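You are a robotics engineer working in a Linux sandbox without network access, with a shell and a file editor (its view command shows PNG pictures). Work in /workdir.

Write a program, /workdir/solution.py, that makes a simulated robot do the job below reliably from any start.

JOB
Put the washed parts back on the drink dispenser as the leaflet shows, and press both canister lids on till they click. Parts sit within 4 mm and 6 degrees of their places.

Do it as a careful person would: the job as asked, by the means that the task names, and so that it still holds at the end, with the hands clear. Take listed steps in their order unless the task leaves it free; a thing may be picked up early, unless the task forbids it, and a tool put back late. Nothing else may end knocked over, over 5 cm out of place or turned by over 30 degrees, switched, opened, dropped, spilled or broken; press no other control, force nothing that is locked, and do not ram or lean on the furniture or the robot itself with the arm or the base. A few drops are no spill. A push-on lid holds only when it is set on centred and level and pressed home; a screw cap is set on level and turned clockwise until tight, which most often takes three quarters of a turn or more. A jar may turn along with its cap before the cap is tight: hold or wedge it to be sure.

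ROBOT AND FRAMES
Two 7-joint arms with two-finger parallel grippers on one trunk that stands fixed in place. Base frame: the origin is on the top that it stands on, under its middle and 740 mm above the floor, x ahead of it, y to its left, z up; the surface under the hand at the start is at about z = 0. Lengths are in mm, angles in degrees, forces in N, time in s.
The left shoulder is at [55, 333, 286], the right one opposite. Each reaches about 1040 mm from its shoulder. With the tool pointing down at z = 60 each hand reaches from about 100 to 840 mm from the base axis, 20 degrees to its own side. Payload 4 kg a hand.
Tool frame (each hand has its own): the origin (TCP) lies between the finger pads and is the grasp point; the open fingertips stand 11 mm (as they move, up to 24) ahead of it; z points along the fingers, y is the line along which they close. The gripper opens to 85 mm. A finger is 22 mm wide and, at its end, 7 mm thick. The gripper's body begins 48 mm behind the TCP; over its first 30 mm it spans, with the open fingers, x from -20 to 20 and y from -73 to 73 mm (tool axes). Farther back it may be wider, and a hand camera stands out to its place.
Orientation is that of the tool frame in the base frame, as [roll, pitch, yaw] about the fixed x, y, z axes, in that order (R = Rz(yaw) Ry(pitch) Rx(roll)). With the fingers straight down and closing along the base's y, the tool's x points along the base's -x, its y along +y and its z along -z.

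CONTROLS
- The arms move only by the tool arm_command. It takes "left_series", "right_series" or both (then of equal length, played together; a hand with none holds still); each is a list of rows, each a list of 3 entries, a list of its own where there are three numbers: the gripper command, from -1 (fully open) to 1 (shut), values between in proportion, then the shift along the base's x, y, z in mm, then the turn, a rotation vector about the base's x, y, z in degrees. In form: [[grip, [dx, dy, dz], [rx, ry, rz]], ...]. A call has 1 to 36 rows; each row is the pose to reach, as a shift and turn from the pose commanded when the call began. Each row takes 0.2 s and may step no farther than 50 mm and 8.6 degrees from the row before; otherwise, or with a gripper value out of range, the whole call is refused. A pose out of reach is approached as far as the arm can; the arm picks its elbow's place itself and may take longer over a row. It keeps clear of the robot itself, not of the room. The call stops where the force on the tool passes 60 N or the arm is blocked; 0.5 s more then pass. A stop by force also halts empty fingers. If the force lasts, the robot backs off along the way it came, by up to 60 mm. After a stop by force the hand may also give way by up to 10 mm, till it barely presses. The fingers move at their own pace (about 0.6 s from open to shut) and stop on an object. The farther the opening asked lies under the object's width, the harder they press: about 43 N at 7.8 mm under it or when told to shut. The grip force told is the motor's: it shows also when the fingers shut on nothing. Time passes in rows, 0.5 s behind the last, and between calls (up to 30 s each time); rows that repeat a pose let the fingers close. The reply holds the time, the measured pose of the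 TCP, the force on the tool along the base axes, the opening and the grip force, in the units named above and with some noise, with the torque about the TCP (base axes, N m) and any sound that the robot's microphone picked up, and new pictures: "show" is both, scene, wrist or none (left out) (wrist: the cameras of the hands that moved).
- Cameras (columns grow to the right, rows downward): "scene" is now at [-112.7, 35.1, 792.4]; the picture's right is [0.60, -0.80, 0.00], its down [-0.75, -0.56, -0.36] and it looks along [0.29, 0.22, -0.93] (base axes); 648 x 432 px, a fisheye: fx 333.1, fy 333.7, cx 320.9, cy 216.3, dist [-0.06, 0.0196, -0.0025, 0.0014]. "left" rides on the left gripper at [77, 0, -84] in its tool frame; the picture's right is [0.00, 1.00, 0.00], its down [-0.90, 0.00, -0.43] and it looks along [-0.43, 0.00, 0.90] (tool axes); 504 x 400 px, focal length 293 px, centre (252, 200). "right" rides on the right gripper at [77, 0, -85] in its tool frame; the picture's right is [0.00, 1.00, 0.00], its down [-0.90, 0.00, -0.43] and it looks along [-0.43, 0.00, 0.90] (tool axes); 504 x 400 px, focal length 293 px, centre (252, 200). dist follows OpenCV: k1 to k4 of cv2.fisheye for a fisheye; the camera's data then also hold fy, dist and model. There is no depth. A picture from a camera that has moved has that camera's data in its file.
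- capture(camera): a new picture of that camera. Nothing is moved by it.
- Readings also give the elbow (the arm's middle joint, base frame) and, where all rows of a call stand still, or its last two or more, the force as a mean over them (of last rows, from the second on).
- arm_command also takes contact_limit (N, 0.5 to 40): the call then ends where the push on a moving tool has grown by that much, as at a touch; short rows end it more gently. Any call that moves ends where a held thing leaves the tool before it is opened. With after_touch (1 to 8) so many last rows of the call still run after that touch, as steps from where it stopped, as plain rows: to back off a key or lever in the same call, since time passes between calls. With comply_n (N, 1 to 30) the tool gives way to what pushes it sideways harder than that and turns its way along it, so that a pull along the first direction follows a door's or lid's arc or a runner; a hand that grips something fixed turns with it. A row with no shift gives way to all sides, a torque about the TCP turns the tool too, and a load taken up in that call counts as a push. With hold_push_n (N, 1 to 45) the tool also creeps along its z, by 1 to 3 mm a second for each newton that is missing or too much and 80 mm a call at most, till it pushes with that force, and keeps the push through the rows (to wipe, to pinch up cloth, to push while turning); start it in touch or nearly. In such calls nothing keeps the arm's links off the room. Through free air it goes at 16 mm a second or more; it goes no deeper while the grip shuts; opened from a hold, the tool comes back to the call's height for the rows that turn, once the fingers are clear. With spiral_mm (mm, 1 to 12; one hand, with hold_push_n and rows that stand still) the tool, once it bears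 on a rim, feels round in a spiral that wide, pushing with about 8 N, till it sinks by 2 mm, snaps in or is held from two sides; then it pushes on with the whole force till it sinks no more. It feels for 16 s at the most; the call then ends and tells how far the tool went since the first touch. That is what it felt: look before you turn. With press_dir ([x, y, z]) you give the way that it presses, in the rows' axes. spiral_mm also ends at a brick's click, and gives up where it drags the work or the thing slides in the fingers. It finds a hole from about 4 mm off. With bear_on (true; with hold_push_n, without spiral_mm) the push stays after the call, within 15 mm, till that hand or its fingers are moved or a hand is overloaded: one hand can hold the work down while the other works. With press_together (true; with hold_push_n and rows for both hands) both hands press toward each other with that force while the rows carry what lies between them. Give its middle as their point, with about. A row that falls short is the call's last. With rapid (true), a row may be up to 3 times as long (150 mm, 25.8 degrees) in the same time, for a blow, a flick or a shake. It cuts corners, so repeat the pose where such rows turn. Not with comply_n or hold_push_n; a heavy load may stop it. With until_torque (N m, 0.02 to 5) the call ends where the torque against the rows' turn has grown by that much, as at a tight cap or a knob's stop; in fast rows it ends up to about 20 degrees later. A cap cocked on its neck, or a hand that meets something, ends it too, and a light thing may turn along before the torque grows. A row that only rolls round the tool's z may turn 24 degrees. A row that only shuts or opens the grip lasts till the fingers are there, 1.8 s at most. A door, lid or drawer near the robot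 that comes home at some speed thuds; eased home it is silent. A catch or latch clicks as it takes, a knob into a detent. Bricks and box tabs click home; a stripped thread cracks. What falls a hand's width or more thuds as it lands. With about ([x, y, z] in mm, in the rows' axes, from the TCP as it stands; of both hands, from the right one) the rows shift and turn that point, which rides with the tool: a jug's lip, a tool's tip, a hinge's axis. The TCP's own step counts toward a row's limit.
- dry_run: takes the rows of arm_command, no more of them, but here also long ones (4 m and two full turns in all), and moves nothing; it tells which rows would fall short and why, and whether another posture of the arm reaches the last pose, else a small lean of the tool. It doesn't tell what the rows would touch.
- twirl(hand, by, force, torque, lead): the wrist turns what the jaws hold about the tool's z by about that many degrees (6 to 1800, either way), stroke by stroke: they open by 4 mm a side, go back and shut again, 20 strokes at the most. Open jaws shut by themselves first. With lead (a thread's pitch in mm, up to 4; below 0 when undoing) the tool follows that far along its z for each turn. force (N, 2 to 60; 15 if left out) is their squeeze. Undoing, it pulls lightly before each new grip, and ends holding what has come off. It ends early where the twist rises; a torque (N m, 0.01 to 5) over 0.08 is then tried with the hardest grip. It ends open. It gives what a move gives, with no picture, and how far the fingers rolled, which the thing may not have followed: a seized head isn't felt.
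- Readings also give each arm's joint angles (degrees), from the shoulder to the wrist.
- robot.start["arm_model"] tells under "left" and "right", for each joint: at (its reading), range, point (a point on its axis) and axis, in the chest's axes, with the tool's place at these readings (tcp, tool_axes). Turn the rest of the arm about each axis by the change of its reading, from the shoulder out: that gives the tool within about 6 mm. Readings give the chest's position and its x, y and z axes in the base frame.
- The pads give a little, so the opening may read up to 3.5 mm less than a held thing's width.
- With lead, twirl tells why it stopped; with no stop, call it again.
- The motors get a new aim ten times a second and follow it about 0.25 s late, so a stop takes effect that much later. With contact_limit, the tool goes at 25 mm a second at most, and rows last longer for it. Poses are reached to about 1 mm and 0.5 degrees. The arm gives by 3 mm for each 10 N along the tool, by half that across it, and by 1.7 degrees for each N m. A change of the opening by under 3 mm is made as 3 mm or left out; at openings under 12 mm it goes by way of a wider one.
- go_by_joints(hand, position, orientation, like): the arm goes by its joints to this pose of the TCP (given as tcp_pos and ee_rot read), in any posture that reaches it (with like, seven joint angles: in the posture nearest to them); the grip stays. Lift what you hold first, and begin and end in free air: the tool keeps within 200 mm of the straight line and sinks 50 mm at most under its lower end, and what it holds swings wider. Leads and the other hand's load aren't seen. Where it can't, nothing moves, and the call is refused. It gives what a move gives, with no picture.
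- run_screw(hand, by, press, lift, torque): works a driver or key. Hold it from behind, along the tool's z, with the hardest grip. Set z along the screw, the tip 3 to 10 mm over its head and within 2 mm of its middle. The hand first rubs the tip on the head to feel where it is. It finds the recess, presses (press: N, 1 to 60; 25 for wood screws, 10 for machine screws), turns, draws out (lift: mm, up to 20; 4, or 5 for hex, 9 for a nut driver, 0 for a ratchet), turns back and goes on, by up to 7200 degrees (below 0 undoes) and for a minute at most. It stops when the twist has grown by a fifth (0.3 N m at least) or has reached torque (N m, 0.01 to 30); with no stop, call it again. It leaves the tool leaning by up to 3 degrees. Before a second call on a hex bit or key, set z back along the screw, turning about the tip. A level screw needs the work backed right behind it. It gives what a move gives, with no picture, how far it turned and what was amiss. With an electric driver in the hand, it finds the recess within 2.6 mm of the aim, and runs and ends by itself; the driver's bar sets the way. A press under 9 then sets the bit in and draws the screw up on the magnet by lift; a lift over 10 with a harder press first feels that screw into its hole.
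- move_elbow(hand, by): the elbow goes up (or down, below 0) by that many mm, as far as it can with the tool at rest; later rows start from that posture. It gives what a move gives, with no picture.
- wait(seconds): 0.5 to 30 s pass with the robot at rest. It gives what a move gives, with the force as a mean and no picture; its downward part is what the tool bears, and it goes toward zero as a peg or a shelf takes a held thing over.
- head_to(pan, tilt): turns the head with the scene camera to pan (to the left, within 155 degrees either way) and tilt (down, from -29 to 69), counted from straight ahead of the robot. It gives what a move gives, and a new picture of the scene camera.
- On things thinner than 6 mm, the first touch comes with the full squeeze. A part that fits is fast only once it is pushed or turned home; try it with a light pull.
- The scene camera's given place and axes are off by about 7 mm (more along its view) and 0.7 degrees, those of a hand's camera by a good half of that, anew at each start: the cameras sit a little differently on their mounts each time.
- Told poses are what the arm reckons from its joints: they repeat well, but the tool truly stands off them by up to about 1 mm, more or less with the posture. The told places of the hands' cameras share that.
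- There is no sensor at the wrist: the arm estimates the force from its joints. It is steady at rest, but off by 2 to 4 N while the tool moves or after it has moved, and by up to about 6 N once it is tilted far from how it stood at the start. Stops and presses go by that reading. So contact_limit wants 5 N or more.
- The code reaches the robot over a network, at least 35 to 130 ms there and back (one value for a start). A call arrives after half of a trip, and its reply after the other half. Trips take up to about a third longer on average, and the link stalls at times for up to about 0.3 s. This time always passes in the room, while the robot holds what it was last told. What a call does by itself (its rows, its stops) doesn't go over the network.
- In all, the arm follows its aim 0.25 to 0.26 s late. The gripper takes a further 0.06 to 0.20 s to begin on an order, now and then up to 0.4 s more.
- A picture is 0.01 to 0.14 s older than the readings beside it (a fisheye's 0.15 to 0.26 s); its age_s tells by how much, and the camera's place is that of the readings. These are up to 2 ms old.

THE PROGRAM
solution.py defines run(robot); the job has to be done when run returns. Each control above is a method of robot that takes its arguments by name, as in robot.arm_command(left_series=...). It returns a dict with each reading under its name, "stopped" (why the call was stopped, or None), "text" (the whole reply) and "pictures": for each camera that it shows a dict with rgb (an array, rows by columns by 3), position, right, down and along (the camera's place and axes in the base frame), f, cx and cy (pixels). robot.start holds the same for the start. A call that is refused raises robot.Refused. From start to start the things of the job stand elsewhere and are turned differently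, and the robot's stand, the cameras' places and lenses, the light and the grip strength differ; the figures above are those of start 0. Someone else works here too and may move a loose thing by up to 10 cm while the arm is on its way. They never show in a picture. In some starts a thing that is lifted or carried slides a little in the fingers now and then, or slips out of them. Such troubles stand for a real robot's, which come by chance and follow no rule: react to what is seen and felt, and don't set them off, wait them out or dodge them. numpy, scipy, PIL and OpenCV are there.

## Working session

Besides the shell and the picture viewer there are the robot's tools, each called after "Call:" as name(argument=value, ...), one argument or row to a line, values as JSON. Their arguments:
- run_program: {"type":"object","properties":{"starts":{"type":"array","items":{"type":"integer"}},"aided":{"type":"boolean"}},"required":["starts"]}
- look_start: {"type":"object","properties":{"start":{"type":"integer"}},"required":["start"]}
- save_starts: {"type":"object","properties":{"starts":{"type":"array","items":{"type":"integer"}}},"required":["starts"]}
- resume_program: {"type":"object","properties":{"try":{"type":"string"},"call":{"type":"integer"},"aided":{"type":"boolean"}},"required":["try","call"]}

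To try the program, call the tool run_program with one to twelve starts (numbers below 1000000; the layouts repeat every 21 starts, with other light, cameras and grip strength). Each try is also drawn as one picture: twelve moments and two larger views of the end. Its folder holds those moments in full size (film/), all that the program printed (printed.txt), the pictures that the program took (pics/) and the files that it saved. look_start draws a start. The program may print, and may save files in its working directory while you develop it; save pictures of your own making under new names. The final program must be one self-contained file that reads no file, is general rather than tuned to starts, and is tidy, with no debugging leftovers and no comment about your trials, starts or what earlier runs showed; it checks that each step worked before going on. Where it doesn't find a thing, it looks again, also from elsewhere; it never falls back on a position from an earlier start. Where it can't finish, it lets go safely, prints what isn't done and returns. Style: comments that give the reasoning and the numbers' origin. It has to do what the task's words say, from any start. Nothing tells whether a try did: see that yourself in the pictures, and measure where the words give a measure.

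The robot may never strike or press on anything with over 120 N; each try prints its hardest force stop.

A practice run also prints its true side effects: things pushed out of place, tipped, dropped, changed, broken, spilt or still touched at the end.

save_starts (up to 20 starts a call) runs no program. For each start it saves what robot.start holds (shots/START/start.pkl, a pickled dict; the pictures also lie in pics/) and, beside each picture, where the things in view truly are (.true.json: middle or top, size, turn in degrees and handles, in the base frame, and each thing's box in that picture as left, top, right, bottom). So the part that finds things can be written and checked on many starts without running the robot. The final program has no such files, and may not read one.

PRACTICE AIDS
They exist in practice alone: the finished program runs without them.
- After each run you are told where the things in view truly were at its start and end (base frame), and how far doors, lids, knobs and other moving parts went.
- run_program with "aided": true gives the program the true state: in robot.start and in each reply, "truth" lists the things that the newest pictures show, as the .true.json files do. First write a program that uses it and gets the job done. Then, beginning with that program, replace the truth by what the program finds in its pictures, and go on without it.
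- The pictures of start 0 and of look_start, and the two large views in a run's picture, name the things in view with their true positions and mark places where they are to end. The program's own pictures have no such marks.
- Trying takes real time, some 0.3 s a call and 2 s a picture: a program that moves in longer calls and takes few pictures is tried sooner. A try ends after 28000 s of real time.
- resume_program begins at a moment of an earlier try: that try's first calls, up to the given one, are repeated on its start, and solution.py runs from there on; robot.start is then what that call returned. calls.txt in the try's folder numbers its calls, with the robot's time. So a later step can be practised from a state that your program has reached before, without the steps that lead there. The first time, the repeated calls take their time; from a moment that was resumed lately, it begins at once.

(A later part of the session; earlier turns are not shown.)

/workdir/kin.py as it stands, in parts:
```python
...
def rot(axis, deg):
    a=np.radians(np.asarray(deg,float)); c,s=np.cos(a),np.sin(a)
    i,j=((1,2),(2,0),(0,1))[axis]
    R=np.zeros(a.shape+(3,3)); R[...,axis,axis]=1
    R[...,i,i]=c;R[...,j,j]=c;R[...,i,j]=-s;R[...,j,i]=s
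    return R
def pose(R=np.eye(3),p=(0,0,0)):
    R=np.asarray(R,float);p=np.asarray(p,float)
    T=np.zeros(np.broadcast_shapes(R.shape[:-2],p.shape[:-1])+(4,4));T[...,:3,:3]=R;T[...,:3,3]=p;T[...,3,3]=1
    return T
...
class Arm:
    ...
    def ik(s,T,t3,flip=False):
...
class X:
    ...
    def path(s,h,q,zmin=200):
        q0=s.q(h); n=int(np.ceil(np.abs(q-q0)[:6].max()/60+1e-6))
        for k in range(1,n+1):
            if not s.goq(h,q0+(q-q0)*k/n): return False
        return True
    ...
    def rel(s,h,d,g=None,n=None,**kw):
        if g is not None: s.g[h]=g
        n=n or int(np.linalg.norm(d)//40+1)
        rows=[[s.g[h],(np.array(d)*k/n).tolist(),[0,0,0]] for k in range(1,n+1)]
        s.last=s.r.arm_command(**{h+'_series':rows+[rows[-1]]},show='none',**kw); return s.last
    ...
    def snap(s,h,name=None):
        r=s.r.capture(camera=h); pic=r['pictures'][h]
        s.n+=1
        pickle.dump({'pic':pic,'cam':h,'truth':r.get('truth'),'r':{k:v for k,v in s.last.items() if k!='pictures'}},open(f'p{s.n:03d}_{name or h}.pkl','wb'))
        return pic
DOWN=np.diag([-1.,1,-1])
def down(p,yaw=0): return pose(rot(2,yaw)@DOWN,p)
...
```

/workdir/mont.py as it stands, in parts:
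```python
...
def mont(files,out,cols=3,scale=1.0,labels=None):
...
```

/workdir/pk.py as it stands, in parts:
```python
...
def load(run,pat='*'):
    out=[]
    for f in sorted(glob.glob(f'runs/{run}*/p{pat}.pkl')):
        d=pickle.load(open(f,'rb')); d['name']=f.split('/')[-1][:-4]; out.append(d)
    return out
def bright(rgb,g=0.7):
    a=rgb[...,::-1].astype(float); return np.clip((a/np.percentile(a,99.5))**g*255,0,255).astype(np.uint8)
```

```bash
cd /workdir; cat meas.py; cat dims.json; cat pk.py; cat mont.py; ls runs shots/0 shots/0/pics; cat shots/0/pics/*scene*.true.json | head -80
```

```text
from vis import *
from pk import load,bright,mont
def disp(p): return [(0,p['bz'],(0,(p['bb']+p['bf'])/2,p['w'],p['bb']-p['bf'])),
  (p['bz'],p['lz'],(0,p['ly'],p['lw'],p['ld'])),
  (p['bz'],p['top'],(0,(p['bb']+p['face'])/2,p['w2'],p['bb']-p['face']))]+[x for k in (-1,1) for x in (
  (p['top'],p['fz'],(k*p['fx'],p['fy'],p['fw'],p['fd']),(k*p['fx'],p['fy'],p['iw'],p['id'])),
  (p['bz'],p['cz'],(k*(p['co']+p['ci'])/2,(p['cf']+p['face'])/2,p['co']-p['ci'],p['face']-p['cf'])),
  (p['cz'],p['pz'],(k*p['px'],p['py'],p['pr'])))]
def pan(p): return [(0,p['fl'],(0,0,p['w'],p['d'])),(p['fl'],p['h'],(0,0,p['w'],p['d']),(0,0,p['iw'],p['id']))]+[(p['l0'],p['l1'],(k*(p['iw']/2+p['li'])/2,0,p['iw']/2-p['li'],p['ld'])) for k in (-1,1)]
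def grid(p): return [(0,p['t'],(0,0,p['w'],p['d']),*[(k*p['pitch'],0,p['sw'],p['sd']) for k in np.arange(-6.5,7)]),(p['t'],p['h'],(0,0,p['tw'],p['td']))]
def bridge(p): return [(0,p['t'],(0,0,p['w'],p['d']),*[x for k in (-1,1) for x in ((k*p['hx'],0,p['hr']),(k*p['px'],0,p['pr']))]),(p['t'],p['h'],(0,0,p['tw'],p['td']))]
def funnel(p): return [(0,p['z1'],(0,0,p['r1']),(0,0,p['i1'])),(p['z1'],p['z2'],(0,0,p['r']),(0,0,p['i1'])),(p['z2'],p['h'],(0,0,p['r']),(0,0,p['i']))]
def hood(p): return [(0,p['z1'],(0,0,p['r1']),(0,0,p['i'])),(p['z1'],p['h'],(0,0,p['r']),(0,0,p['i']))]
def rotor(p): return [(0,p['z1'],(0,0,p['r1'])),(p['z1'],p['h'],(0,0,p['r'])),(p['p0'],p['p1'],(0,0,p['pw'],p['pt'])),(p['p0'],p['p1'],(0,0,p['pt'],p['pw']))]
def can(p): return [(0,p['fl'],(0,0,p['w'],p['d'])),(p['fl'],p['h'],(0,0,p['w'],p['d']),(0,0,p['iw'],p['id'])),(p['s0'],p['s1'],(0,-(p['d']/2+p['se'])/2,p['sw'],p['se']-p['d']/2)),(p['fl'],p['pz'],(0,p['py'],p['pr']))]
def lid(p): return [(0,p['z1'],(0,0,p['iw'],p['id'])),(p['z1'],p['h'],(0,0,p['w'],p['d']))]
MOD={'drink dispenser':(disp,dict(bz=5,bb=107,bf=-109,w=216,w2=216,lz=9,ly=-104,lw=172,ld=4,top=166,face=3,fz=173,fx=45,fy=57,fw=68,fd=94,iw=60,id=86,cz=115,co=108,ci=88,cf=-65,pz=129,px=98,py=-32,pr=3)),
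'drip pan':(pan,dict(fl=2.5,w=172,d=102,h=24,iw=167,id=97,l0=14,l1=19,li=77,ld=90)),
'cup grid':(grid,dict(t=3,w=162,d=92,pitch=12,sw=5,sd=80,h=21,tw=12,td=36)),
'bowl bridge':(bridge,dict(t=6,w=216,d=56,hx=45,hr=19,px=98,pr=4,h=26,tw=12,td=36)),
'mixing funnel':(funnel,dict(z1=18,r1=17,i1=14,z2=22,r=27,h=46,i=23.5)),
'steam hood':(hood,dict(z1=8,r1=22,i=13,r=27,h=20)),
'powder rotor':(rotor,dict(z1=4,r1=21,h=73,r=6,p0=20,p1=36,pw=36,pt=3)),
'canister':(can,dict(fl=3,w=58,d=84,h=90,iw=52,id=78,s0=8,s1=26,se=96,sw=18,pz=15,py=0,pr=2.5)),
'canister lid':(lid,dict(z1=9,iw=50,id=76,h=19,w=58,d=84))}
if os.path.exists('dims.json'):
    for k,v in json.load(open('dims.json')).items(): MOD[k][1].update(v)
def kind(n): return 'canister' if n.endswith('canister') else n
def finger_mask(v):
    m=np.ones(v.rgb.shape[:2],np.float32)
    for k in (-1,1):
        cv2.fillPoly(m,[np.array([[252+k*a,b] for a,b in ((80,240),(140,240),(260,320),(260,400),(80,400))])],0)
    m[378:]=0;m[:3]=0;m[:,:3]=0;m[:,-3:]=0
    return m
def getrun(run,start,skip=()):
    V=[]
    for d in load(run):
        n=int(d['name'][1:4])
        if n in skip or d.get('cam')=='scene': continue
        cam=d.get('cam') or ('right' if n<24 or n>51 else 'left')
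        v=View(d['pic'],run+cam); v.name=run+d['name']; v.free=finger_mask(v); v.run=run; V.append(v)
    T=[]
    for t in json.load(open(f'shots/{start}/pics/000_scene.true.json'))['things']:
        if kind(t['name']) not in MOD: continue
        p=np.array(t['centre'][:2],float)
        if kind(t['name'])=='canister': p+=rot(2,t['yaw'])[:2,1]*27
        T.append(dict(kind=kind(t['name']),run=run,x=np.array([*p,t['yaw']]),x0=np.array([*p,t['yaw']])))
    return V,T
def P4(x): return pose(rot(2,x[2]),[x[0],x[1],0])
def draw(v,things,K,z=3,crop=None,sh=None):
    im=cv2.resize(bright(v.rgb),None,fx=z,fy=z,interpolation=cv2.INTER_CUBIC)
    for t in things:
        if t['run']!=v.run: continue
        S=Shape(MOD[t['kind']][0](MOD[t['kind']][1]),step=2.5);T=P4(t['x']);eye=app(inv(T),(v.T0@nudge(K[v.cam]))[:3,3])
        P,_=S.all_edges(eye);uv=v.proj(app(T,P[S.visible(eye)]),K[v.cam])
        for u in (uv+.5)*z-.5:
            if 0<u[0]<im.shape[1]-1 and 0<u[1]<im.shape[0]-1: im[int(u[1]+.5),int(u[0]+.5)]=(0,255,0); im[int(u[1]+.5)-1,int(u[0]+.5)]=(0,255,0)
    return im
def fit(V,things,K,free,sigs,kprior=(5,5,5,.5,.5,.5,1e-3,1e-3,1e-3,1e-3),dprior=3,maxd=420):
    cams=sorted({v.cam for v in V}); idx={}; n=0
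    for c in cams: idx[c]=n;n+=10
    for i,t in enumerate(things): idx[i]=n;n+=3
    for k,names in free.items():
        for nm in names: idx[k,nm]=n;n+=1
    for sig in sigs:
        H=np.zeros((n,n));g=np.zeros(n); res={}
        for c in cams:
            i=idx[c]+np.arange(10);w=1/np.array(kprior)**2;H[i,i]+=w;g[i]-=w*K[c]
        for j,t in enumerate(things):
            i=idx[j]+np.arange(3);w=1/np.array([3,3,3])**2;H[i,i]+=w;g[i]-=w*(t['x']-t['x0'])
        SH={k:Shape(b(p)) for k,(b,p) in MOD.items()}; DS={}
        for k,names in free.items():
            for nm in names:
                b,p=MOD[k];DS[k,nm]=Shape(b({**p,nm:p[nm]+.01}),counts=SH[k].counts);H[idx[k,nm],idx[k,nm]]+=1/dprior**2
        for v in V:
            k=K[v.cam];E=(v.T0@nudge(k))[:3,3]
            for j,t in enumerate(things):
                T=P4(t['x'])
                if t['run']!=v.run or np.linalg.norm(E-T[:3,3])>maxd+100*(t['kind']=='drink dispenser'): continue
                S=SH[t['kind']];eye=app(inv(T),E);P,Tn=S.all_edges(eye);W=app(T,P);uv=v.proj(W,k)
                ok=S.visible(eye)&(samp(v.free,uv[None])[0]>.9)&((W-E)@v.T0[:3,2]>20)
                if ok.sum()<10: continue
                for o in things:
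                    if o is not t and o['run']==v.run:
                        To=inv(P4(o['x']));ok[ok]&=~SH[o['kind']].hides(app(To,W[ok]),app(To,E),2)
                if ok.sum()<10: continue
                P,W,uv=P[ok],W[ok],uv[ok];tt=v.proj(W+Tn[ok]@T[:3,:3].T*.1,k)-uv;tt/=np.linalg.norm(tt,axis=1,keepdims=True);nn=tt[:,::-1]*[1,-1]
                d,w=match(v,uv,nn,sig);w=w/(1+(d/(.5*sig))**2)
                J=[];I=[]
                for a in range(10): J.append(v.proj(W,k+np.eye(10)[a]*.01));I.append(idx[v.cam]+a)
                for a in range(3): J.append(v.proj(app(P4(t['x']+np.eye(3)[a]*.01),P),k));I.append(idx[j]+a)
                for nm in free.get(t['kind'],()): J.append(v.proj(app(T,DS[t['kind'],nm].all_edges(eye)[0][ok]),k));I.append(idx[t['kind'],nm])
                J=((np.array(J)-uv)*nn).sum(2).T*100
                H[np.ix_(I,I)]+=J.T@(J*w[:,None]);g[I]+=J.T@(w*d)
                res.setdefault(t['kind'],[]).append((d,w))
        dx=np.linalg.solve(H,g)
        for c in cams: K[c]=K[c]+dx[idx[c]:idx[c]+10]
        for j,t in enumerate(things): t['x']=t['x']+dx[idx[j]:idx[j]+3]
        for k,names in free.items():
            for nm in names: MOD[k][1][nm]+=float(dx[idx[k,nm]])
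    print({k:round(float(np.median(np.abs(np.concatenate([a for a,b in r])))),2) for k,r in res.items()})
    np.set_printoptions(precision=2)
    for c in cams: print(c,K[c])
    for k in free: print(k,{a:round(b,1) for a,b in MOD[k][1].items()})
def setup():
    V1,T1=getrun('006',1,skip=range(33,50)); V0,T0=getrun('005',0,skip=list(range(15,24))+[52,53])
    V=V1+V0;T=T1+T0;K={v.cam:np.zeros(10) for v in V}
    if os.path.exists('cal.pkl'): K,T=pickle.load(open('cal.pkl','rb'))
    return V,T,K
def save(T,K):
    pickle.dump((K,T),open('cal.pkl','wb')); json.dump({k:v[1] for k,v in MOD.items()},open('dims.json','w'))
if __name__=='__main__':
    V,T,K=setup()
    fit(V,T,K,{},[10,8,8,6,6,4,4,3,3,2,2])
    save(T,K)
    mont([draw(V[i],T,K,2) for i in (3,9,11,14)],'v/a.png',2,1)
{"drink dispenser": {"bz": 13.74807963155334, "bb": 105.7225140847954, "bf": -107.49610785210777, "w": 213.9964282513619, "w2": 213.73828545552666, "lz": 14.738701224059552, "ly": -105.63913596822213, "lw": 172.47849972679055, "ld": 3.799423416607418, "top": 165.73253361181986, "face": 3.829429611325148, "fz": 172.89151916300366, "fx": 44.995030746482406, "fy": 54.00159770202531, "fw": 67.03076850646892, "fd": 96.01168294761929, "iw": 60.76118760058131, "id": 90.50154627310323, "cz": 124.53742489064342, "co": 107.60714034107849, "ci": 88.42543064428942, "cf": -63.7787009699177, "pz": 139.30872681520574, "px": 97.9253280113618, "py": -32.45228144801909, "pr": 1.7375258854766096}, "drip pan": {"fl": 1.7285956477979685, "w": 169.7810386390359, "d": 100.59286124204935, "h": 23.585301674085716, "iw": 167, "id": 97, "l0": 2.5, "l1": 14.101479116215044, "li": 78.06953292262466, "ld": 94}, "cup grid": {"t": 1.4179746860818565, "w": 161.57586371037115, "d": 91.17505789008493, "pitch": 11.28959703133625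, "sw": 3.22312571991617, "sd": 80.44952481753911, "h": 20.016027425088545, "tw": 13.91673306271312, "td": 34.92377269865271}, "bowl bridge": {"t": 7.624516826387288, "w": 215.33287453920477, "d": 55.488169352934634, "hx": 44.93047290746909, "hr": 19.365955069976742, "px": 98.20051157580765, "pr": 3.4951310883163864, "h": 24.78688331265029, "tw": 10.876529399302662, "td": 34.42236535379738}, "mixing funnel": {"z1": 22.655081586129576, "r1": 16.078522892124592, "i1": 12.894187030469215, "z2": 26.64146013109705, "r": 27.103817099945427, "h": 45.62022592744054, "i": 23.854068416511282}, "steam hood": {"z1": 7.540733405341024, "r1": 24.036192044551033, "i": 12.724485653249351, "r": 26.88586078751968, "h": 17.774885331232056}, "powder rotor": {"z1": 4.464458290346005, "r1": 20.872810071868976, "h": 71.70673602654642, "r": 6.0157323126513855, "p0": 18.184035893310572, "p1": 39.15718373738599, "pw": 39.40647018972063, "pt": 2.5750769071207738}, "canister": {"fl": 5.3675091073642855, "w": 57.49995545438389, "d": 83.53414263125954, "h": 89.38349757956429, "iw": 51.975626071976244, "id": 78.17938181665816, "s0": 15.419926474166866, "s1": 29.962430376869087, "se": 94.86592756083807, "sw": 18.91559590005529, "pz": 16.771771024585963, "py": 0.13147608370273176, "pr": 1.5929147107771668}, "canister lid": {"z1": 7.899609624759072, "iw": 43.49653063720021, "id": 72.46593080512471, "h": 18.45931948920592, "w": 56.489487285323676, "d": 81.56793929381361}}import pickle,glob,cv2,numpy as np
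from mont import mont
def load(run,pat='*'):
    out=[]
    for f in sorted(glob.glob(f'runs/{run}*/p{pat}.pkl')):
        d=pickle.load(open(f,'rb')); d['name']=f.split('/')[-1][:-4]; out.append(d)
    return out
def bright(rgb,g=0.7):
    a=rgb[...,::-1].astype(float); return np.clip((a/np.percentile(a,99.5))**g*255,0,255).astype(np.uint8)
import sys,cv2,numpy as np
def mont(files,out,cols=3,scale=1.0,labels=None):
    ims=[cv2.imread(f) if isinstance(f,str) else f for f in files]
    h=max(i.shape[0] for i in ims);w=max(i.shape[1] for i in ims)
    rows=(len(ims)+cols-1)//cols
    M=np.zeros((rows*h,cols*w,3),np.uint8)
    for k,i in enumerate(ims):
        i=i.copy()
        lab=labels[k] if labels else (files[k].split('/')[-1] if isinstance(files[k],str) else str(k))
        cv2.putText(i,str(lab),(5,18),0,0.55,(0,255,255),1)
        M[k//cols*h:k//cols*h+i.shape[0],k%cols*w:k%cols*w+i.shape[1]]=i
    if scale!=1: M=cv2.resize(M,None,fx=scale,fy=scale,interpolation=cv2.INTER_AREA if scale<1 else cv2.INTER_CUBIC)
    cv2.imwrite(out,M)
if __name__=='__main__':
    mont(sys.argv[4:],sys.argv[1],int(sys.argv[2]),float(sys.argv[3]))
runs:
002_start1
004_start0
005_start0
006_start1

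shots/0:
pics
start.pkl

shots/0/pics:
000_left.json
000_left.png
000_left.true.json
000_right.json
000_right.png
000_right.true.json
000_scene.json
000_scene.png
000_scene.true.json
{"time_s": 0.0, "things": [{"name": "drip pan", "centre": [199.0, -92.0, 12.0], "size": [172.0, 102.0, 24.0], "yaw": 12.0, "tilt": 0, "foot_top_z": [0.0, 24.0], "box": [405, 227, 463, 305]}, {"name": "cup grid", "centre": [376.0, -175.0, 11.0], "size": [162.0, 92.0, 21.0], "yaw": -105.0, "tilt": 0, "foot_top_z": [0.0, 21.0], "box": [457, 200, 513, 265]}, {"name": "bowl bridge", "centre": [435.0, 66.0, 13.0], "size": [216.0, 56.0, 26.0], "yaw": 101.0, "tilt": 0, "foot_top_z": [0.0, 26.0], "box": [388, 144, 463, 191]}, {"name": "mixing funnel", "centre": [475.0, 389.0, 23.0], "size": [54.0, 54.0, 46.0], "yaw": -139.0, "tilt": 0, "foot_top_z": [0.0, 46.0], "box": [335, 89, 352, 102]}, {"name": "steam hood", "centre": [229.0, 833.0, 10.0], "size": [54.0, 54.0, 20.0], "yaw": -103.0, "tilt": 0, "foot_top_z": [0.0, 20.0]}, {"name": "cocoa canister", "centre": [366.0, 490.0, 45.0], "size": [58.0, 138.0, 90.0], "yaw": 93.0, "tilt": 0, "foot_top_z": [0.0, 90.0], "box": [269, 85, 310, 127]}, {"name": "powder rotor", "centre": [349.0, 664.0, 37.0], "size": [42.0, 42.0, 73.0], "yaw": 2.0, "tilt": 0, "foot_top_z": [0.0, 73.0], "box": [246, 76, 258, 96]}, {"name": "mixing funnel", "centre": [121.0, 616.0, 23.0], "size": [54.0, 54.0, 46.0], "yaw": -30.0, "tilt": 0, "foot_top_z": [0.0, 46.0], "box": [198, 136, 209, 151]}, {"name": "steam hood", "centre": [258.0, 656.0, 10.0], "size": [54.0, 54.0, 20.0], "yaw": -124.0, "tilt": 0, "foot_top_z": [0.0, 20.0]}, {"name": "malt canister", "centre": [185.0, 498.0, 45.0], "size": [58.0, 138.0, 90.0], "yaw": -52.0, "tilt": 0, "foot_top_z": [0.0, 90.0], "box": [237, 111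, 266, 135]}, {"name": "powder rotor", "centre": [407.0, 593.0, 37.0], "size": [42.0, 42.0, 73.0], "yaw": 117.0, "tilt": 0, "foot_top_z": [0.0, 73.0], "box": [271, 73, 285, 95]}, {"name": "canister lid", "centre": [165.0, 101.0, 10.0], "size": [58.0, 84.0, 19.0], "yaw": -37.0, "tilt": 0, "foot_top_z": [0.0, 19.0], "box": [350, 215, 383, 252]}, {"name": "canister lid", "centre": [189.0, -250.0, 10.0], "size": [58.0, 84.0, 19.0], "yaw": 43.0, "tilt": 0, "foot_top_z": [0.0, 19.0], "box": [463, 287, 498, 316]}, {"name": "leaflet", "centre": [625.0, 37.0, 133.0], "size": [420.0, 193.0, 265.0], "yaw": -96.0, "tilt": 0, "foot_top_z": [0.0, 265.0], "box": [385, 23, 565, 197]}, {"name": "drink dispenser", "centre": [270.0, 300.0, 87.0], "size": [216.0, 218.0, 173.0], "yaw": -90.0, "tilt": 0, "foot_top_z": [0.0, 173.0], "box": [277, 86, 391, 215]}]}
```

View /workdir/start0/pics/000_scene.png

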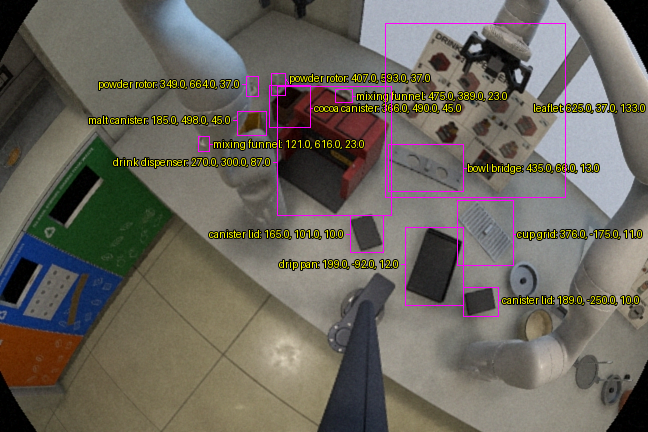

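```bash
cd /workdir; cat > /tmp/lay.py <<'E'
import sys; sys.path.insert(0,'/workdir')
from kin import *
import glob
for s in range(42):
    try: st=pickle.load(open(f'/workdir/shots/{s}/start.pkl','rb'))
    except: continue
    th={}
    for f in glob.glob(f'/workdir/shots/{s}/pics/*.true.json'):
        for t in json.load(open(f))['things']: th[t['name'],tuple(t['centre'])]=t
    d=[t for t in th.values() if t['name']=='drink dispenser']
    print(s,len(th),d[0]['centre'] if d else None,d[0]['yaw'] if d else None,np.array(st['left_tcp_pos']),np.array(st['right_tcp_pos']),st['head pan, tilt'], np.array(st['chest position']))
print(st.keys())
E
python3 /tmp/lay.py; ls runs/005_start0 | head -100 | tr '\n' ' '; ls runs/006_start1 | tr '\n' ' '
```

```text
0 15 [270.0, 300.0, 87.0] -90.0 [310.1 446.4 431.3] [458.4  41.2 366.8] [36.7, 68.8] [ -0.1   0.1 285.9]
1 14 [450.0, -80.0, 87.0] 0.0 [353.9 126.2 403.6] [ 345.  -150.   442.3] [-6.0, 63.8] [ -0.   -0.1 285.8]
2 15 [270.0, 350.0, 87.0] -90.0 [355.5 485.6 375.9] [370.6  64.3 409.4] [31.7, 49.4] [  0.1  -0.1 285.8]
3 16 [320.0, 650.0, 87.0] -90.0 [346.4 418.9 437. ] [373.   48.6 348.1] [22.6, 44.9] [  0.1  -0.1 285.8]
4 16 None None [ 62.5 676.  430. ] [369.6  70.3 347. ] [59.1, 63.2] [ -0.   -0.1 285.7]
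5 15 [320.0, 350.0, 87.0] -90.0 [ 67.8 680.1 386.8] [373.5  41.5 356.4] [55.1, 65.7] [  0.   -0.  285.7]
6 15 [320.0, 350.0, 87.0] -90.0 [297.7 455.  445.6] [374.3  38.1 325.5] [45.6, 65.2] [ -0.1  -0.  286. ]
7 16 [270.0, 600.0, 87.0] -90.0 [436.4 450.2 377. ] [374.5  40.4 325.5] [26.0, 47.8] [  0.    0.1 285.7]
8 16 None None [ 61.8 677.  358.4] [376.7   1.8 325.8] [29.1, 38.4] [ -0.1   0.  285.7]
9 15 [320.0, 350.0, 87.0] -90.0 [ 67.1 680.5 412. ] [374.9  27.8 324.3] [31.5, 46.7] [ -0.   0. 286.]
10 15 [320.0, 250.0, 87.0] -90.0 [317.9 332.  453.6] [456.6  54.9 361.6] [20.4, 61.1] [  0.3  -0.1 285.9]
11 16 None None [ 62.  676.6 385.9] [375.8  16.1 324.8] [60.8, 44.8] [ -0.1   0.3 285.9]
12 15 None None [ 62.1 676.6 430.6] [452.4  82.2 325.3] [35.7, 64.7] [ -0.1   0.  285.9]
13 15 [270.0, 350.0, 87.0] -90.0 [431.7 460.4 388.8] [459.4  23.8 361.9] [39.9, 45.3] [  0.1   0.  285.6]
14 15 [320.0, 350.0, 87.0] -90.0 [ 62.1 676.8 351.9] [376.3   4.2 325. ] [40.1, 68.8] [  0.1   0.1 285.7]
15 15 [320.0, 450.0, 87.0] -90.0 [171.8 661.8 401.4] [459.2  28.1 391.1] [21.1, 55.2] [  0.1   0.  285.6]
16 15 None None [ 62.5 677.3 449.3] [373.5  45.6 359.6] [69.5, 68.8] [ -0.1   0.1 285.9]
17 15 [270.0, 350.0, 87.0] -90.0 [168.9 662.8 373.1] [372.2  57.1 349.1] [34.4, 62.0] [  0.1   0.1 285.5]
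18 14 [320.0, 300.0, 87.0] -90.0 [326.5 434.2 442.9] [375.3  28.  357.5] [38.5, 68.7] [  0.2   0.2 285.8]
19 14 None None [ 62.  677.5 402.8] [457.9  40.6 377.3] [38.6, 62.2] [ -0.2  -0.  286. ]
20 15 [270.0, 300.0, 87.0] -90.0 [ 61.7 675.6 352.9] [370.   69.  415.1] [20.0, 63.5] [ -0.1   0.  285.7]
21 15 [270.0, 300.0, 87.0] -90.0 [348.7 534.7 373.6] [453.4  74.6 348.6] [12.8, 68.8] [ -0.   -0.1 285.9]
22 14 [450.0, -80.0, 87.0] 0.0 [346.2 146.2 446.9] [ 323.4 -191.7  412.6] [-22.0, 56.6] [  0.    0.1 285.8]
23 14 [270.0, 350.0, 87.0] -90.0 [318.7 331.7 416.3] [453.9  72.7 367.7] [17.4, 68.8] [  0.1  -0.  285.9]
24 16 None None [ 62.1 676.1 419.5] [375.5  25.5 325.4] [24.7, 67.7] [ -0.2  -0.1 285.9]
25 12 None None [315.  334.8 452.7] [376.3  11.9 441.8] [43.5, 60.7] [  0.1   0.3 285.8]
26 12 [320.0, 350.0, 87.0] -90.0 [385.8 451.7 364. ] [376.1  19.1 452.9] [16.2, 62.8] [  0.1   0.  285.9]
27 14 [320.0, 350.0, 87.0] -90.0 [421.2 487.5 410.5] [372.2  51.9 454.3] [16.3, 65.8] [ -0.1   0.  285.7]
28 15 [270.0, 600.0, 87.0] -90.0 [358.7 407.9 439. ] [373.5  44.1 368.8] [42.6, 53.5] [  0.2  -0.1 285.7]
29 16 [320.0, 650.0, 87.0] -90.0 [ 62.4 676.8 368.4] [375.2  28.  325.1] [29.3, 54.2] [ -0.    0.1 285.9]
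30 15 [320.0, 350.0, 87.0] -90.0 [298.3 454.1 450.9] [373.3  48.  442.3] [25.1, 47.6] [  0.   -0.  285.9]
31 14 [320.0, 250.0, 87.0] -90.0 [384.7 530.5 420.4] [460.1   2.  388.1] [48.4, 68.8] [ -0.    0.  285.8]
32 16 [320.0, 650.0, 87.0] -90.0 [ 61.3 675.4 363.8] [375.7  17.4 325. ] [37.7, 43.5] [  0.1  -0.1 285.6]
33 15 None None [ 62.7 676.3 439. ] [376.2  10.1 402.2] [32.7, 51.4] [ -0.   -0.  285.8]
34 15 [270.0, 350.0, 87.0] -90.0 [168.3 662.4 345.4] [456.   58.4 377.8] [30.3, 67.4] [  0.2   0.  285.8]
35 13 [320.0, 350.0, 87.0] -90.0 [365.3 451.6 431.3] [372.6  51.2 454.9] [32.8, 62.9] [ -0.1   0.1 286. ]
36 15 None None [ 61.7 675.2 383. ] [452.9  76.9 325.5] [19.8, 45.6] [  0.1   0.2 285.8]
37 16 [320.0, 650.0, 87.0] -90.0 [ 65.2 679.8 390. ] [454.4  70.7 365.5] [30.0, 50.3] [  0.1  -0.  286. ]
38 15 [270.0, 350.0, 87.0] -90.0 [342.  423.3 435.9] [459.9   0.6 385.8] [23.9, 49.4] [  0.1  -0.  285.8]
39 14 [320.0, 300.0, 87.0] -90.0 [408.4 445.3 404.1] [458.7  34.  372.4] [18.5, 54.5] [ -0.1   0.  285.8]
dict_keys(['stopped', 'text', 'time', 'left_tcp_pos', 'left_ee_rot', 'left_wrist_force', 'left_torque', 'left_gripper_width', 'left_grasp_force', 'left_joint angles', 'left_elbow', 'right_tcp_pos', 'right_ee_rot', 'right_wrist_force', 'right_torque', 'right_gripper_width', 'right_grasp_force', 'right_joint angles', 'right_elbow', 'chest position', 'chest axes', 'head pan, tilt', 'pictures', 'arm_model'])
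calls.txt film film.png p001_drip_pan.pkl p002_drip_pan.pkl p003_drip_pan.pkl p004_drip_pan.pkl p005_drip_pan.pkl p006_cup_grid.pkl p007_cup_grid.pkl p008_cup_grid.pkl p009_cup_grid.pkl p010_cup_grid.pkl p011_bowl_bridge.pkl p012_bowl_bridge.pkl p013_bowl_bridge.pkl p014_bowl_bridge.pkl p015_canister_lid.pkl p016_canister_lid.pkl p017_canister_lid.pkl p018_canister_lid.pkl p019_canister_lid.pkl p020_canister_lid.pkl p021_canister_lid.pkl p022_canister_lid.pkl p023_canister_lid.pkl p024_disp.pkl p025_disp.pkl p026_disp.pkl p027_disp.pkl p028_steam_hood.pkl p029_steam_hood.pkl p030_steam_hood.pkl p031_steam_hood.pkl p032_cocoa_canister.pkl p033_cocoa_canister.pkl p034_cocoa_canister.pkl p035_cocoa_canister.pkl p036_powder_rotor.pkl p037_powder_rotor.pkl p038_powder_rotor.pkl p039_powder_rotor.pkl p040_steam_hood.pkl p041_steam_hood.pkl p042_steam_hood.pkl p043_steam_hood.pkl p044_malt_canister.pkl p045_malt_canister.pkl p046_malt_canister.pkl p047_malt_canister.pkl p048_powder_rotor.pkl p049_powder_rotor.pkl p050_powder_rotor.pkl p051_powder_rotor.pkl p052_disp.pkl p053_disp.pkl pics printed.txt solution.py calls.txt film film.png p001_disp.pkl p002_disp.pkl p003_disp.pkl p004_disp.pkl p005_disp.pkl p006_disp.pkl p007_disp.pkl p008_disp.pkl p009_disp.pkl p010_disp.pkl p011_disp.pkl p012_disp.pkl p013_disp.pkl p014_disp.pkl p015_disp.pkl p016_disp.pkl p017_disp.pkl p018_lid.pkl p019_lid.pkl p020_lid.pkl p021_lid.pkl p022_lid.pkl p023_lid.pkl p024_funnel.pkl p025_funnel.pkl p026_funnel.pkl p027_funnel.pkl p028_funnel.pkl p029_malt.pkl p030_malt.pkl p031_malt.pkl p032_malt.pkl p033_pole.pkl p034_base.pkl p035_hand.pkl p036_hand.pkl p037_hand.pkl p038_shut.pkl p039_hand.pkl p040_half.pkl p041_hand.pkl p042_scene.pkl p043_scene.pkl p044_scene.pkl pics printed.txt solution.py 
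```

```bash
cd /workdir; python3 - <<'E'
from pk import *
a=load('006');b=load('005')
ims=[bright(a[i]['pic']['rgb']) for i in (0,3,9,12,18,24,28,30)]+[bright(b[i]['pic']['rgb']) for i in (0,6,11,36)]
mont(ims,'v/a.png',4,1)
c=load('004'); print(len(c),[x['name'] for x in c])
E
ls v runs/004_start0
```

```text
13 ['p001_leaf', 'p002_leaf', 'p003_leaf', 'p004_leaf', 'p005_leaf', 'p006_leaf', 'p007_leaf', 'p008_leaf', 'p009_leaf', 'p010_leaf', 'p011_leaf', 'p012_leaf', 'p013_leaf']
runs/004_start0:
calls.txt
film
film.png
p001_leaf.pkl
p002_leaf.pkl
p003_leaf.pkl
p004_leaf.pkl
p005_leaf.pkl
p006_leaf.pkl
p007_leaf.pkl
p008_leaf.pkl
p009_leaf.pkl
p010_leaf.pkl
p011_leaf.pkl
p012_leaf.pkl
p013_leaf.pkl
pics
printed.txt
solution.py

v:
a.png
b.png
e0.png
e1.png
e2.png
e3.png
m1.png
m2.png
```

View /workdir/v/a.png

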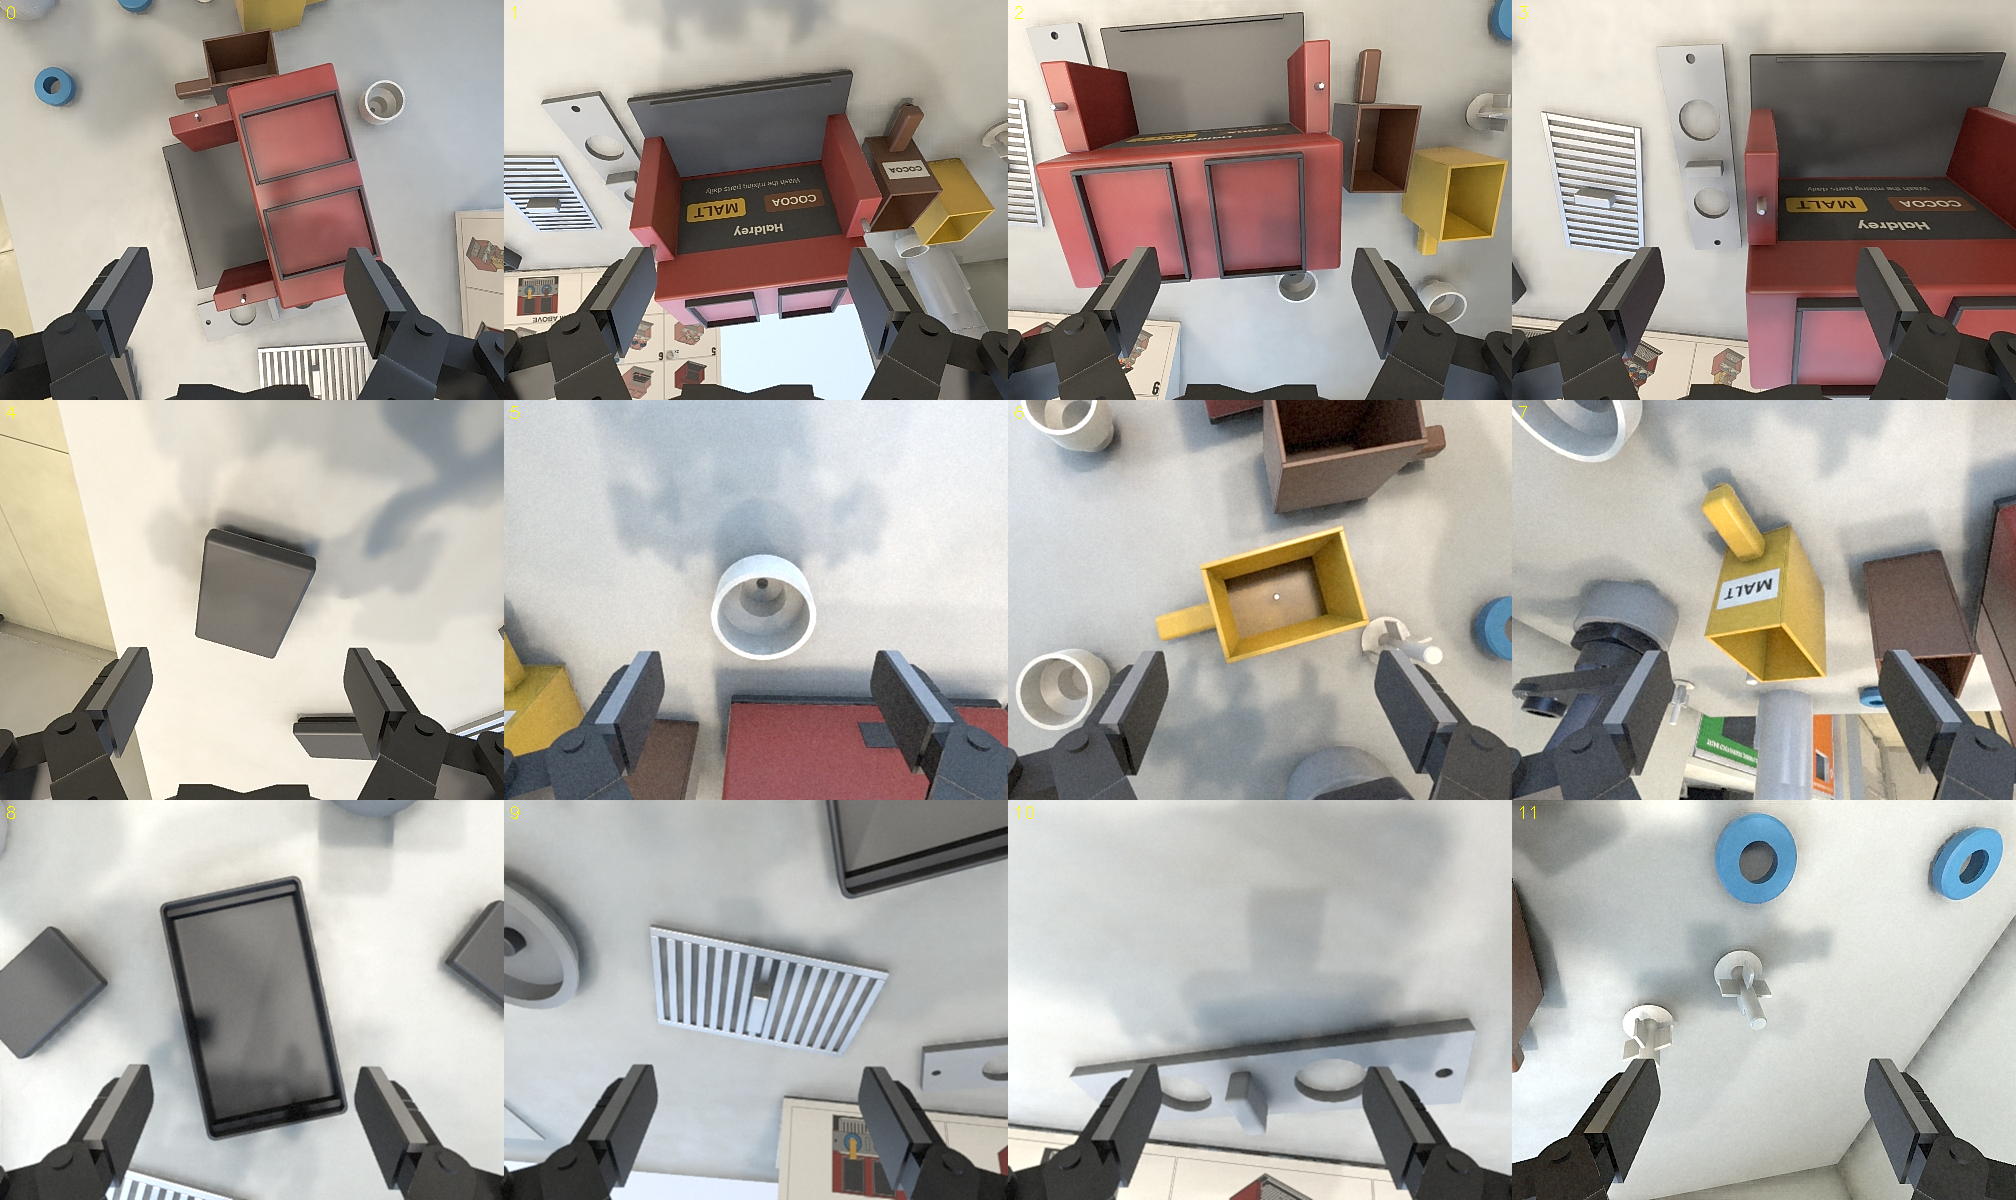

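```bash
cd /workdir; python3 - <<'E'
from pk import *
c=load('004')
mont([bright(x['pic']['rgb']) for x in c[:12]],'v/a.png',4,1)
E
```

```text
(no output)
```

View /workdir/v/a.png

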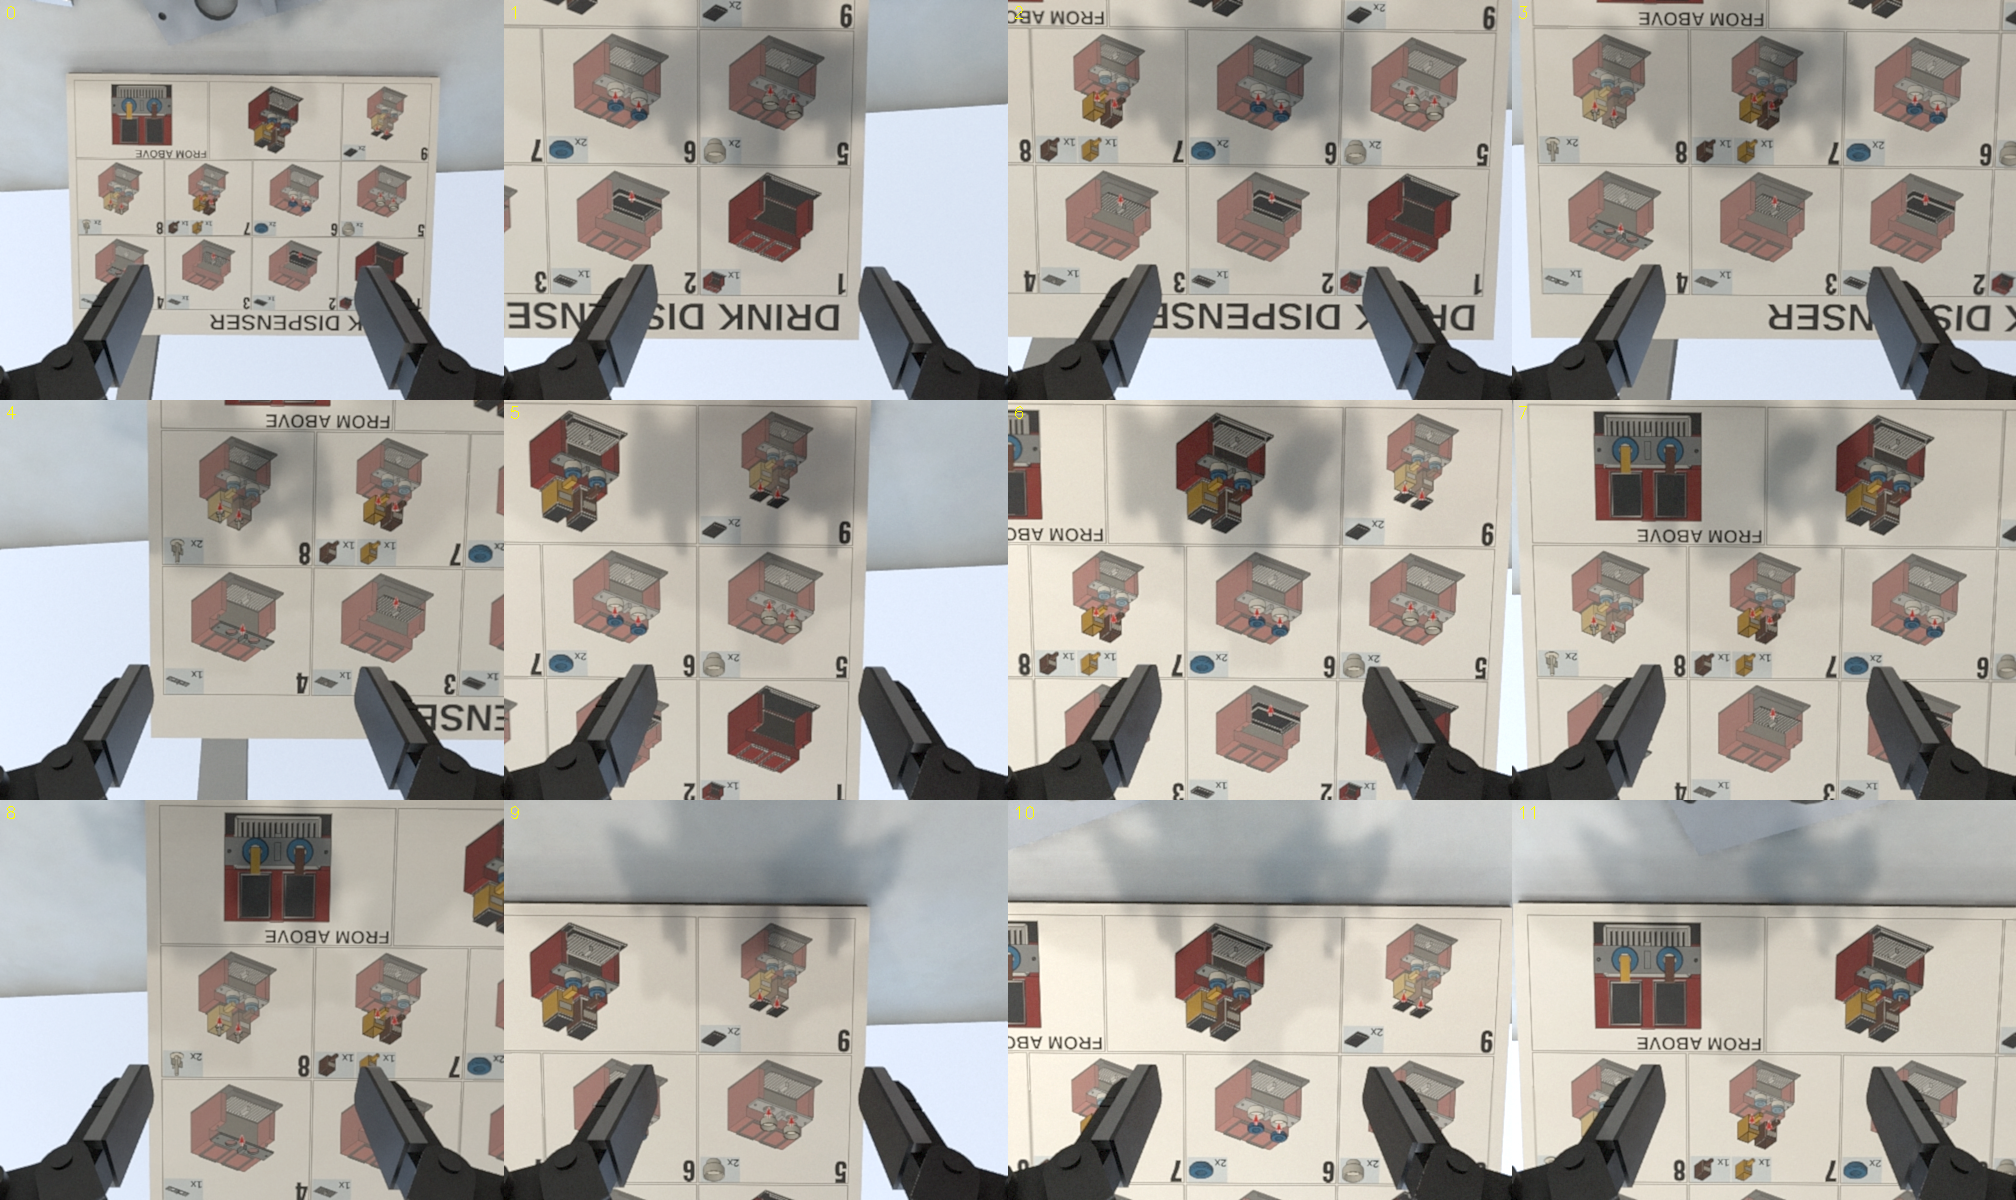

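```bash
cd /workdir; cat kin.py > solution.py; cat >> solution.py <<'E'

def run(robot):
    x=X(robot)
    # park left
    q=x.arm['left'].ik(down([20,700,380],90),0); x.path('left',q)
    a=x.arm['right']
    def tp(y,z,yaw,tilt=0): return pose(rot(2,yaw)@DOWN@rot(1,tilt),[270+y,350,z])
    # grid pose, camera toward robot
    T=tp(-55,260,0); q=a.ik(T,0); print(q); x.path('right',q)
    for y in (-30,-40,-45,-50,-55,-60,-65,-70,-80):
        rows=[[0.5,[y+55,0,0],[0,0,0]]]+[[0.5,[y+55,0,-k],[0,0,0]] for k in (50,100,130,160,180,200)]
        r=robot.dry_run(right_series=rows); print(y,r['text'][:330].replace('\n',' '))
    # does the block collide? bring it down over the body's top
    x.rel('right',[20,0,-130],g=0.6); print(x.last['right_tcp_pos'],x.last['stopped'])
    x.rel('right',[0,0,-65],n=20,contact_limit=8); print(x.last['right_tcp_pos'],x.last['stopped'],x.last['right_wrist_force'],x.last['text'][:300])
    x.snap('scene')
    x.rel('right',[0,0,260-x.last['right_tcp_pos'][2]])
    T=tp(-49,260,180); q=a.ik(T,0); print(q); x.path('right',q)
    x.rel('right',[0,0,-130]); print(x.last['right_tcp_pos'],x.last['stopped'])
    x.rel('right',[0,0,-65],n=20,contact_limit=8); print(x.last['right_tcp_pos'],x.last['stopped'],x.last['right_wrist_force'],x.last['text'][:300])
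    x.snap('scene')
    x.rel('right',[0,0,260-x.last['right_tcp_pos'][2]])
    # pan pose
    for yaw in (90,-90):
        T=tp(-99,260,yaw); q=a.ik(T,0); print(q); x.path('right',q)
        for y in (-90,-99,-105,-110,-120):
            rows=[[0.7,[y+99,0,0],[0,0,0]]]+[[0.7,[y+99,0,-k],[0,0,0]] for k in (50,100,130,160,190,214)]
            r=robot.dry_run(right_series=rows); print(y,r['text'][:330].replace('\n',' '))
E
```

```text
(no output)
```

Call:
run_program(
  starts=[2],
)

```text
start 2: the program crashed; ended at 5 s after 2 calls; force stops 0; side effects: none; picture: runs/007_start2/film.png
truly, at the start (base frame, mm): drip pan middle [203.0, -80.0, 12.0], turned -31.0 degrees; cup grid middle [190.0, 132.0, 11.0], turned 16.0 degrees; bowl bridge middle [452.0, 263.0, 13.0], turned -91.0 degrees; mixing funnel middle [406.0, 551.0, 23.0], turned -13.0 degrees; steam hood middle [-11.0, 677.0, 10.0], turned 98.0 degrees; cocoa canister middle [238.0, 522.0, 45.0], turned -81.0 degrees; powder rotor middle [495.0, 695.0, 37.0], turned 25.0 degrees; mixing funnel middle [185.0, 864.0, 23.0], turned 88.0 degrees; steam hood middle [-9.0, 412.0, 10.0], turned 83.0 degrees; malt canister middle [285.0, 641.0, 45.0], turned -103.0 degrees; powder rotor middle [360.0, 794.0, 37.0], turned 58.0 degrees; canister lid middle [456.0, 65.0, 10.0], turned 68.0 degrees; canister lid middle [371.0, -51.0, 10.0], turned 49.0 degrees; drink dispenser middle [270.0, 350.0, 87.0], turned -90.0 degrees; leaflet middle [644.0, 18.0, 133.0], turned -92.0 degrees
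truly, at the end (base frame, mm): drip pan middle [203.0, -80.0, 12.0], turned -31.0 degrees; cup grid middle [190.0, 132.0, 11.0], turned 16.0 degrees; bowl bridge middle [452.0, 263.0, 13.0], turned -91.0 degrees; mixing funnel middle [406.0, 551.0, 23.0], turned -13.0 degrees; steam hood middle [-11.0, 677.0, 10.0], turned 98.0 degrees; cocoa canister middle [238.0, 522.0, 45.0], turned -81.0 degrees; powder rotor middle [495.0, 695.0, 37.0], turned 25.0 degrees; steam hood middle [-9.0, 412.0, 10.0], turned 83.0 degrees; malt canister middle [285.0, 641.0, 45.0], turned -103.0 degrees; powder rotor middle [360.0, 794.0, 37.0], turned 58.0 degrees; canister lid middle [456.0, 65.0, 10.0], turned 68.0 degrees; canister lid middle [371.0, -51.0, 10.0], turned 49.0 degrees; leaflet middle [644.0, 18.0, 133.0], turned -92.0 degrees; drink dispenser middle [270.0, 350.0, 87.0], turned -90.0 degrees
goq left [ -53.8    5.2    8.9   88.    -0.4   86.9 -162.3] dq 43.0 err [ 3.5  0.   4.   0.1 -0.3 -0.1  0.2] [-0.2  0.6 -0.5] t 2.6 None
goq left [ -96.4    7.9    0.    84.5    0.    87.6 -173.6] dq 46.0 err [ 1.9 -0.1  2.2  0.1 -0.2 -0.1  0.2] [-0.6 -0.4 -0.2] t 2.6 None
[nan nan  0. nan nan nan nan]
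Traceback (most recent call last):
  File "solution.py", line 106, in run
    T=tp(-55,260,0); q=a.ik(T,0); print(q); x.path('right',q)
                                            ~~~~~~^^^^^^^^^^^
  File "solution.py", line 63, in path
    q0=s.q(h); n=int(np.ceil(np.abs(q-q0)[:6].max()/60+1e-6))
                 ~~~^^^^^^^^^^^^^^^^^^^^^^^^^^^^^^^^^^^^^^^^^
ValueError: cannot convert float NaN to integer
```

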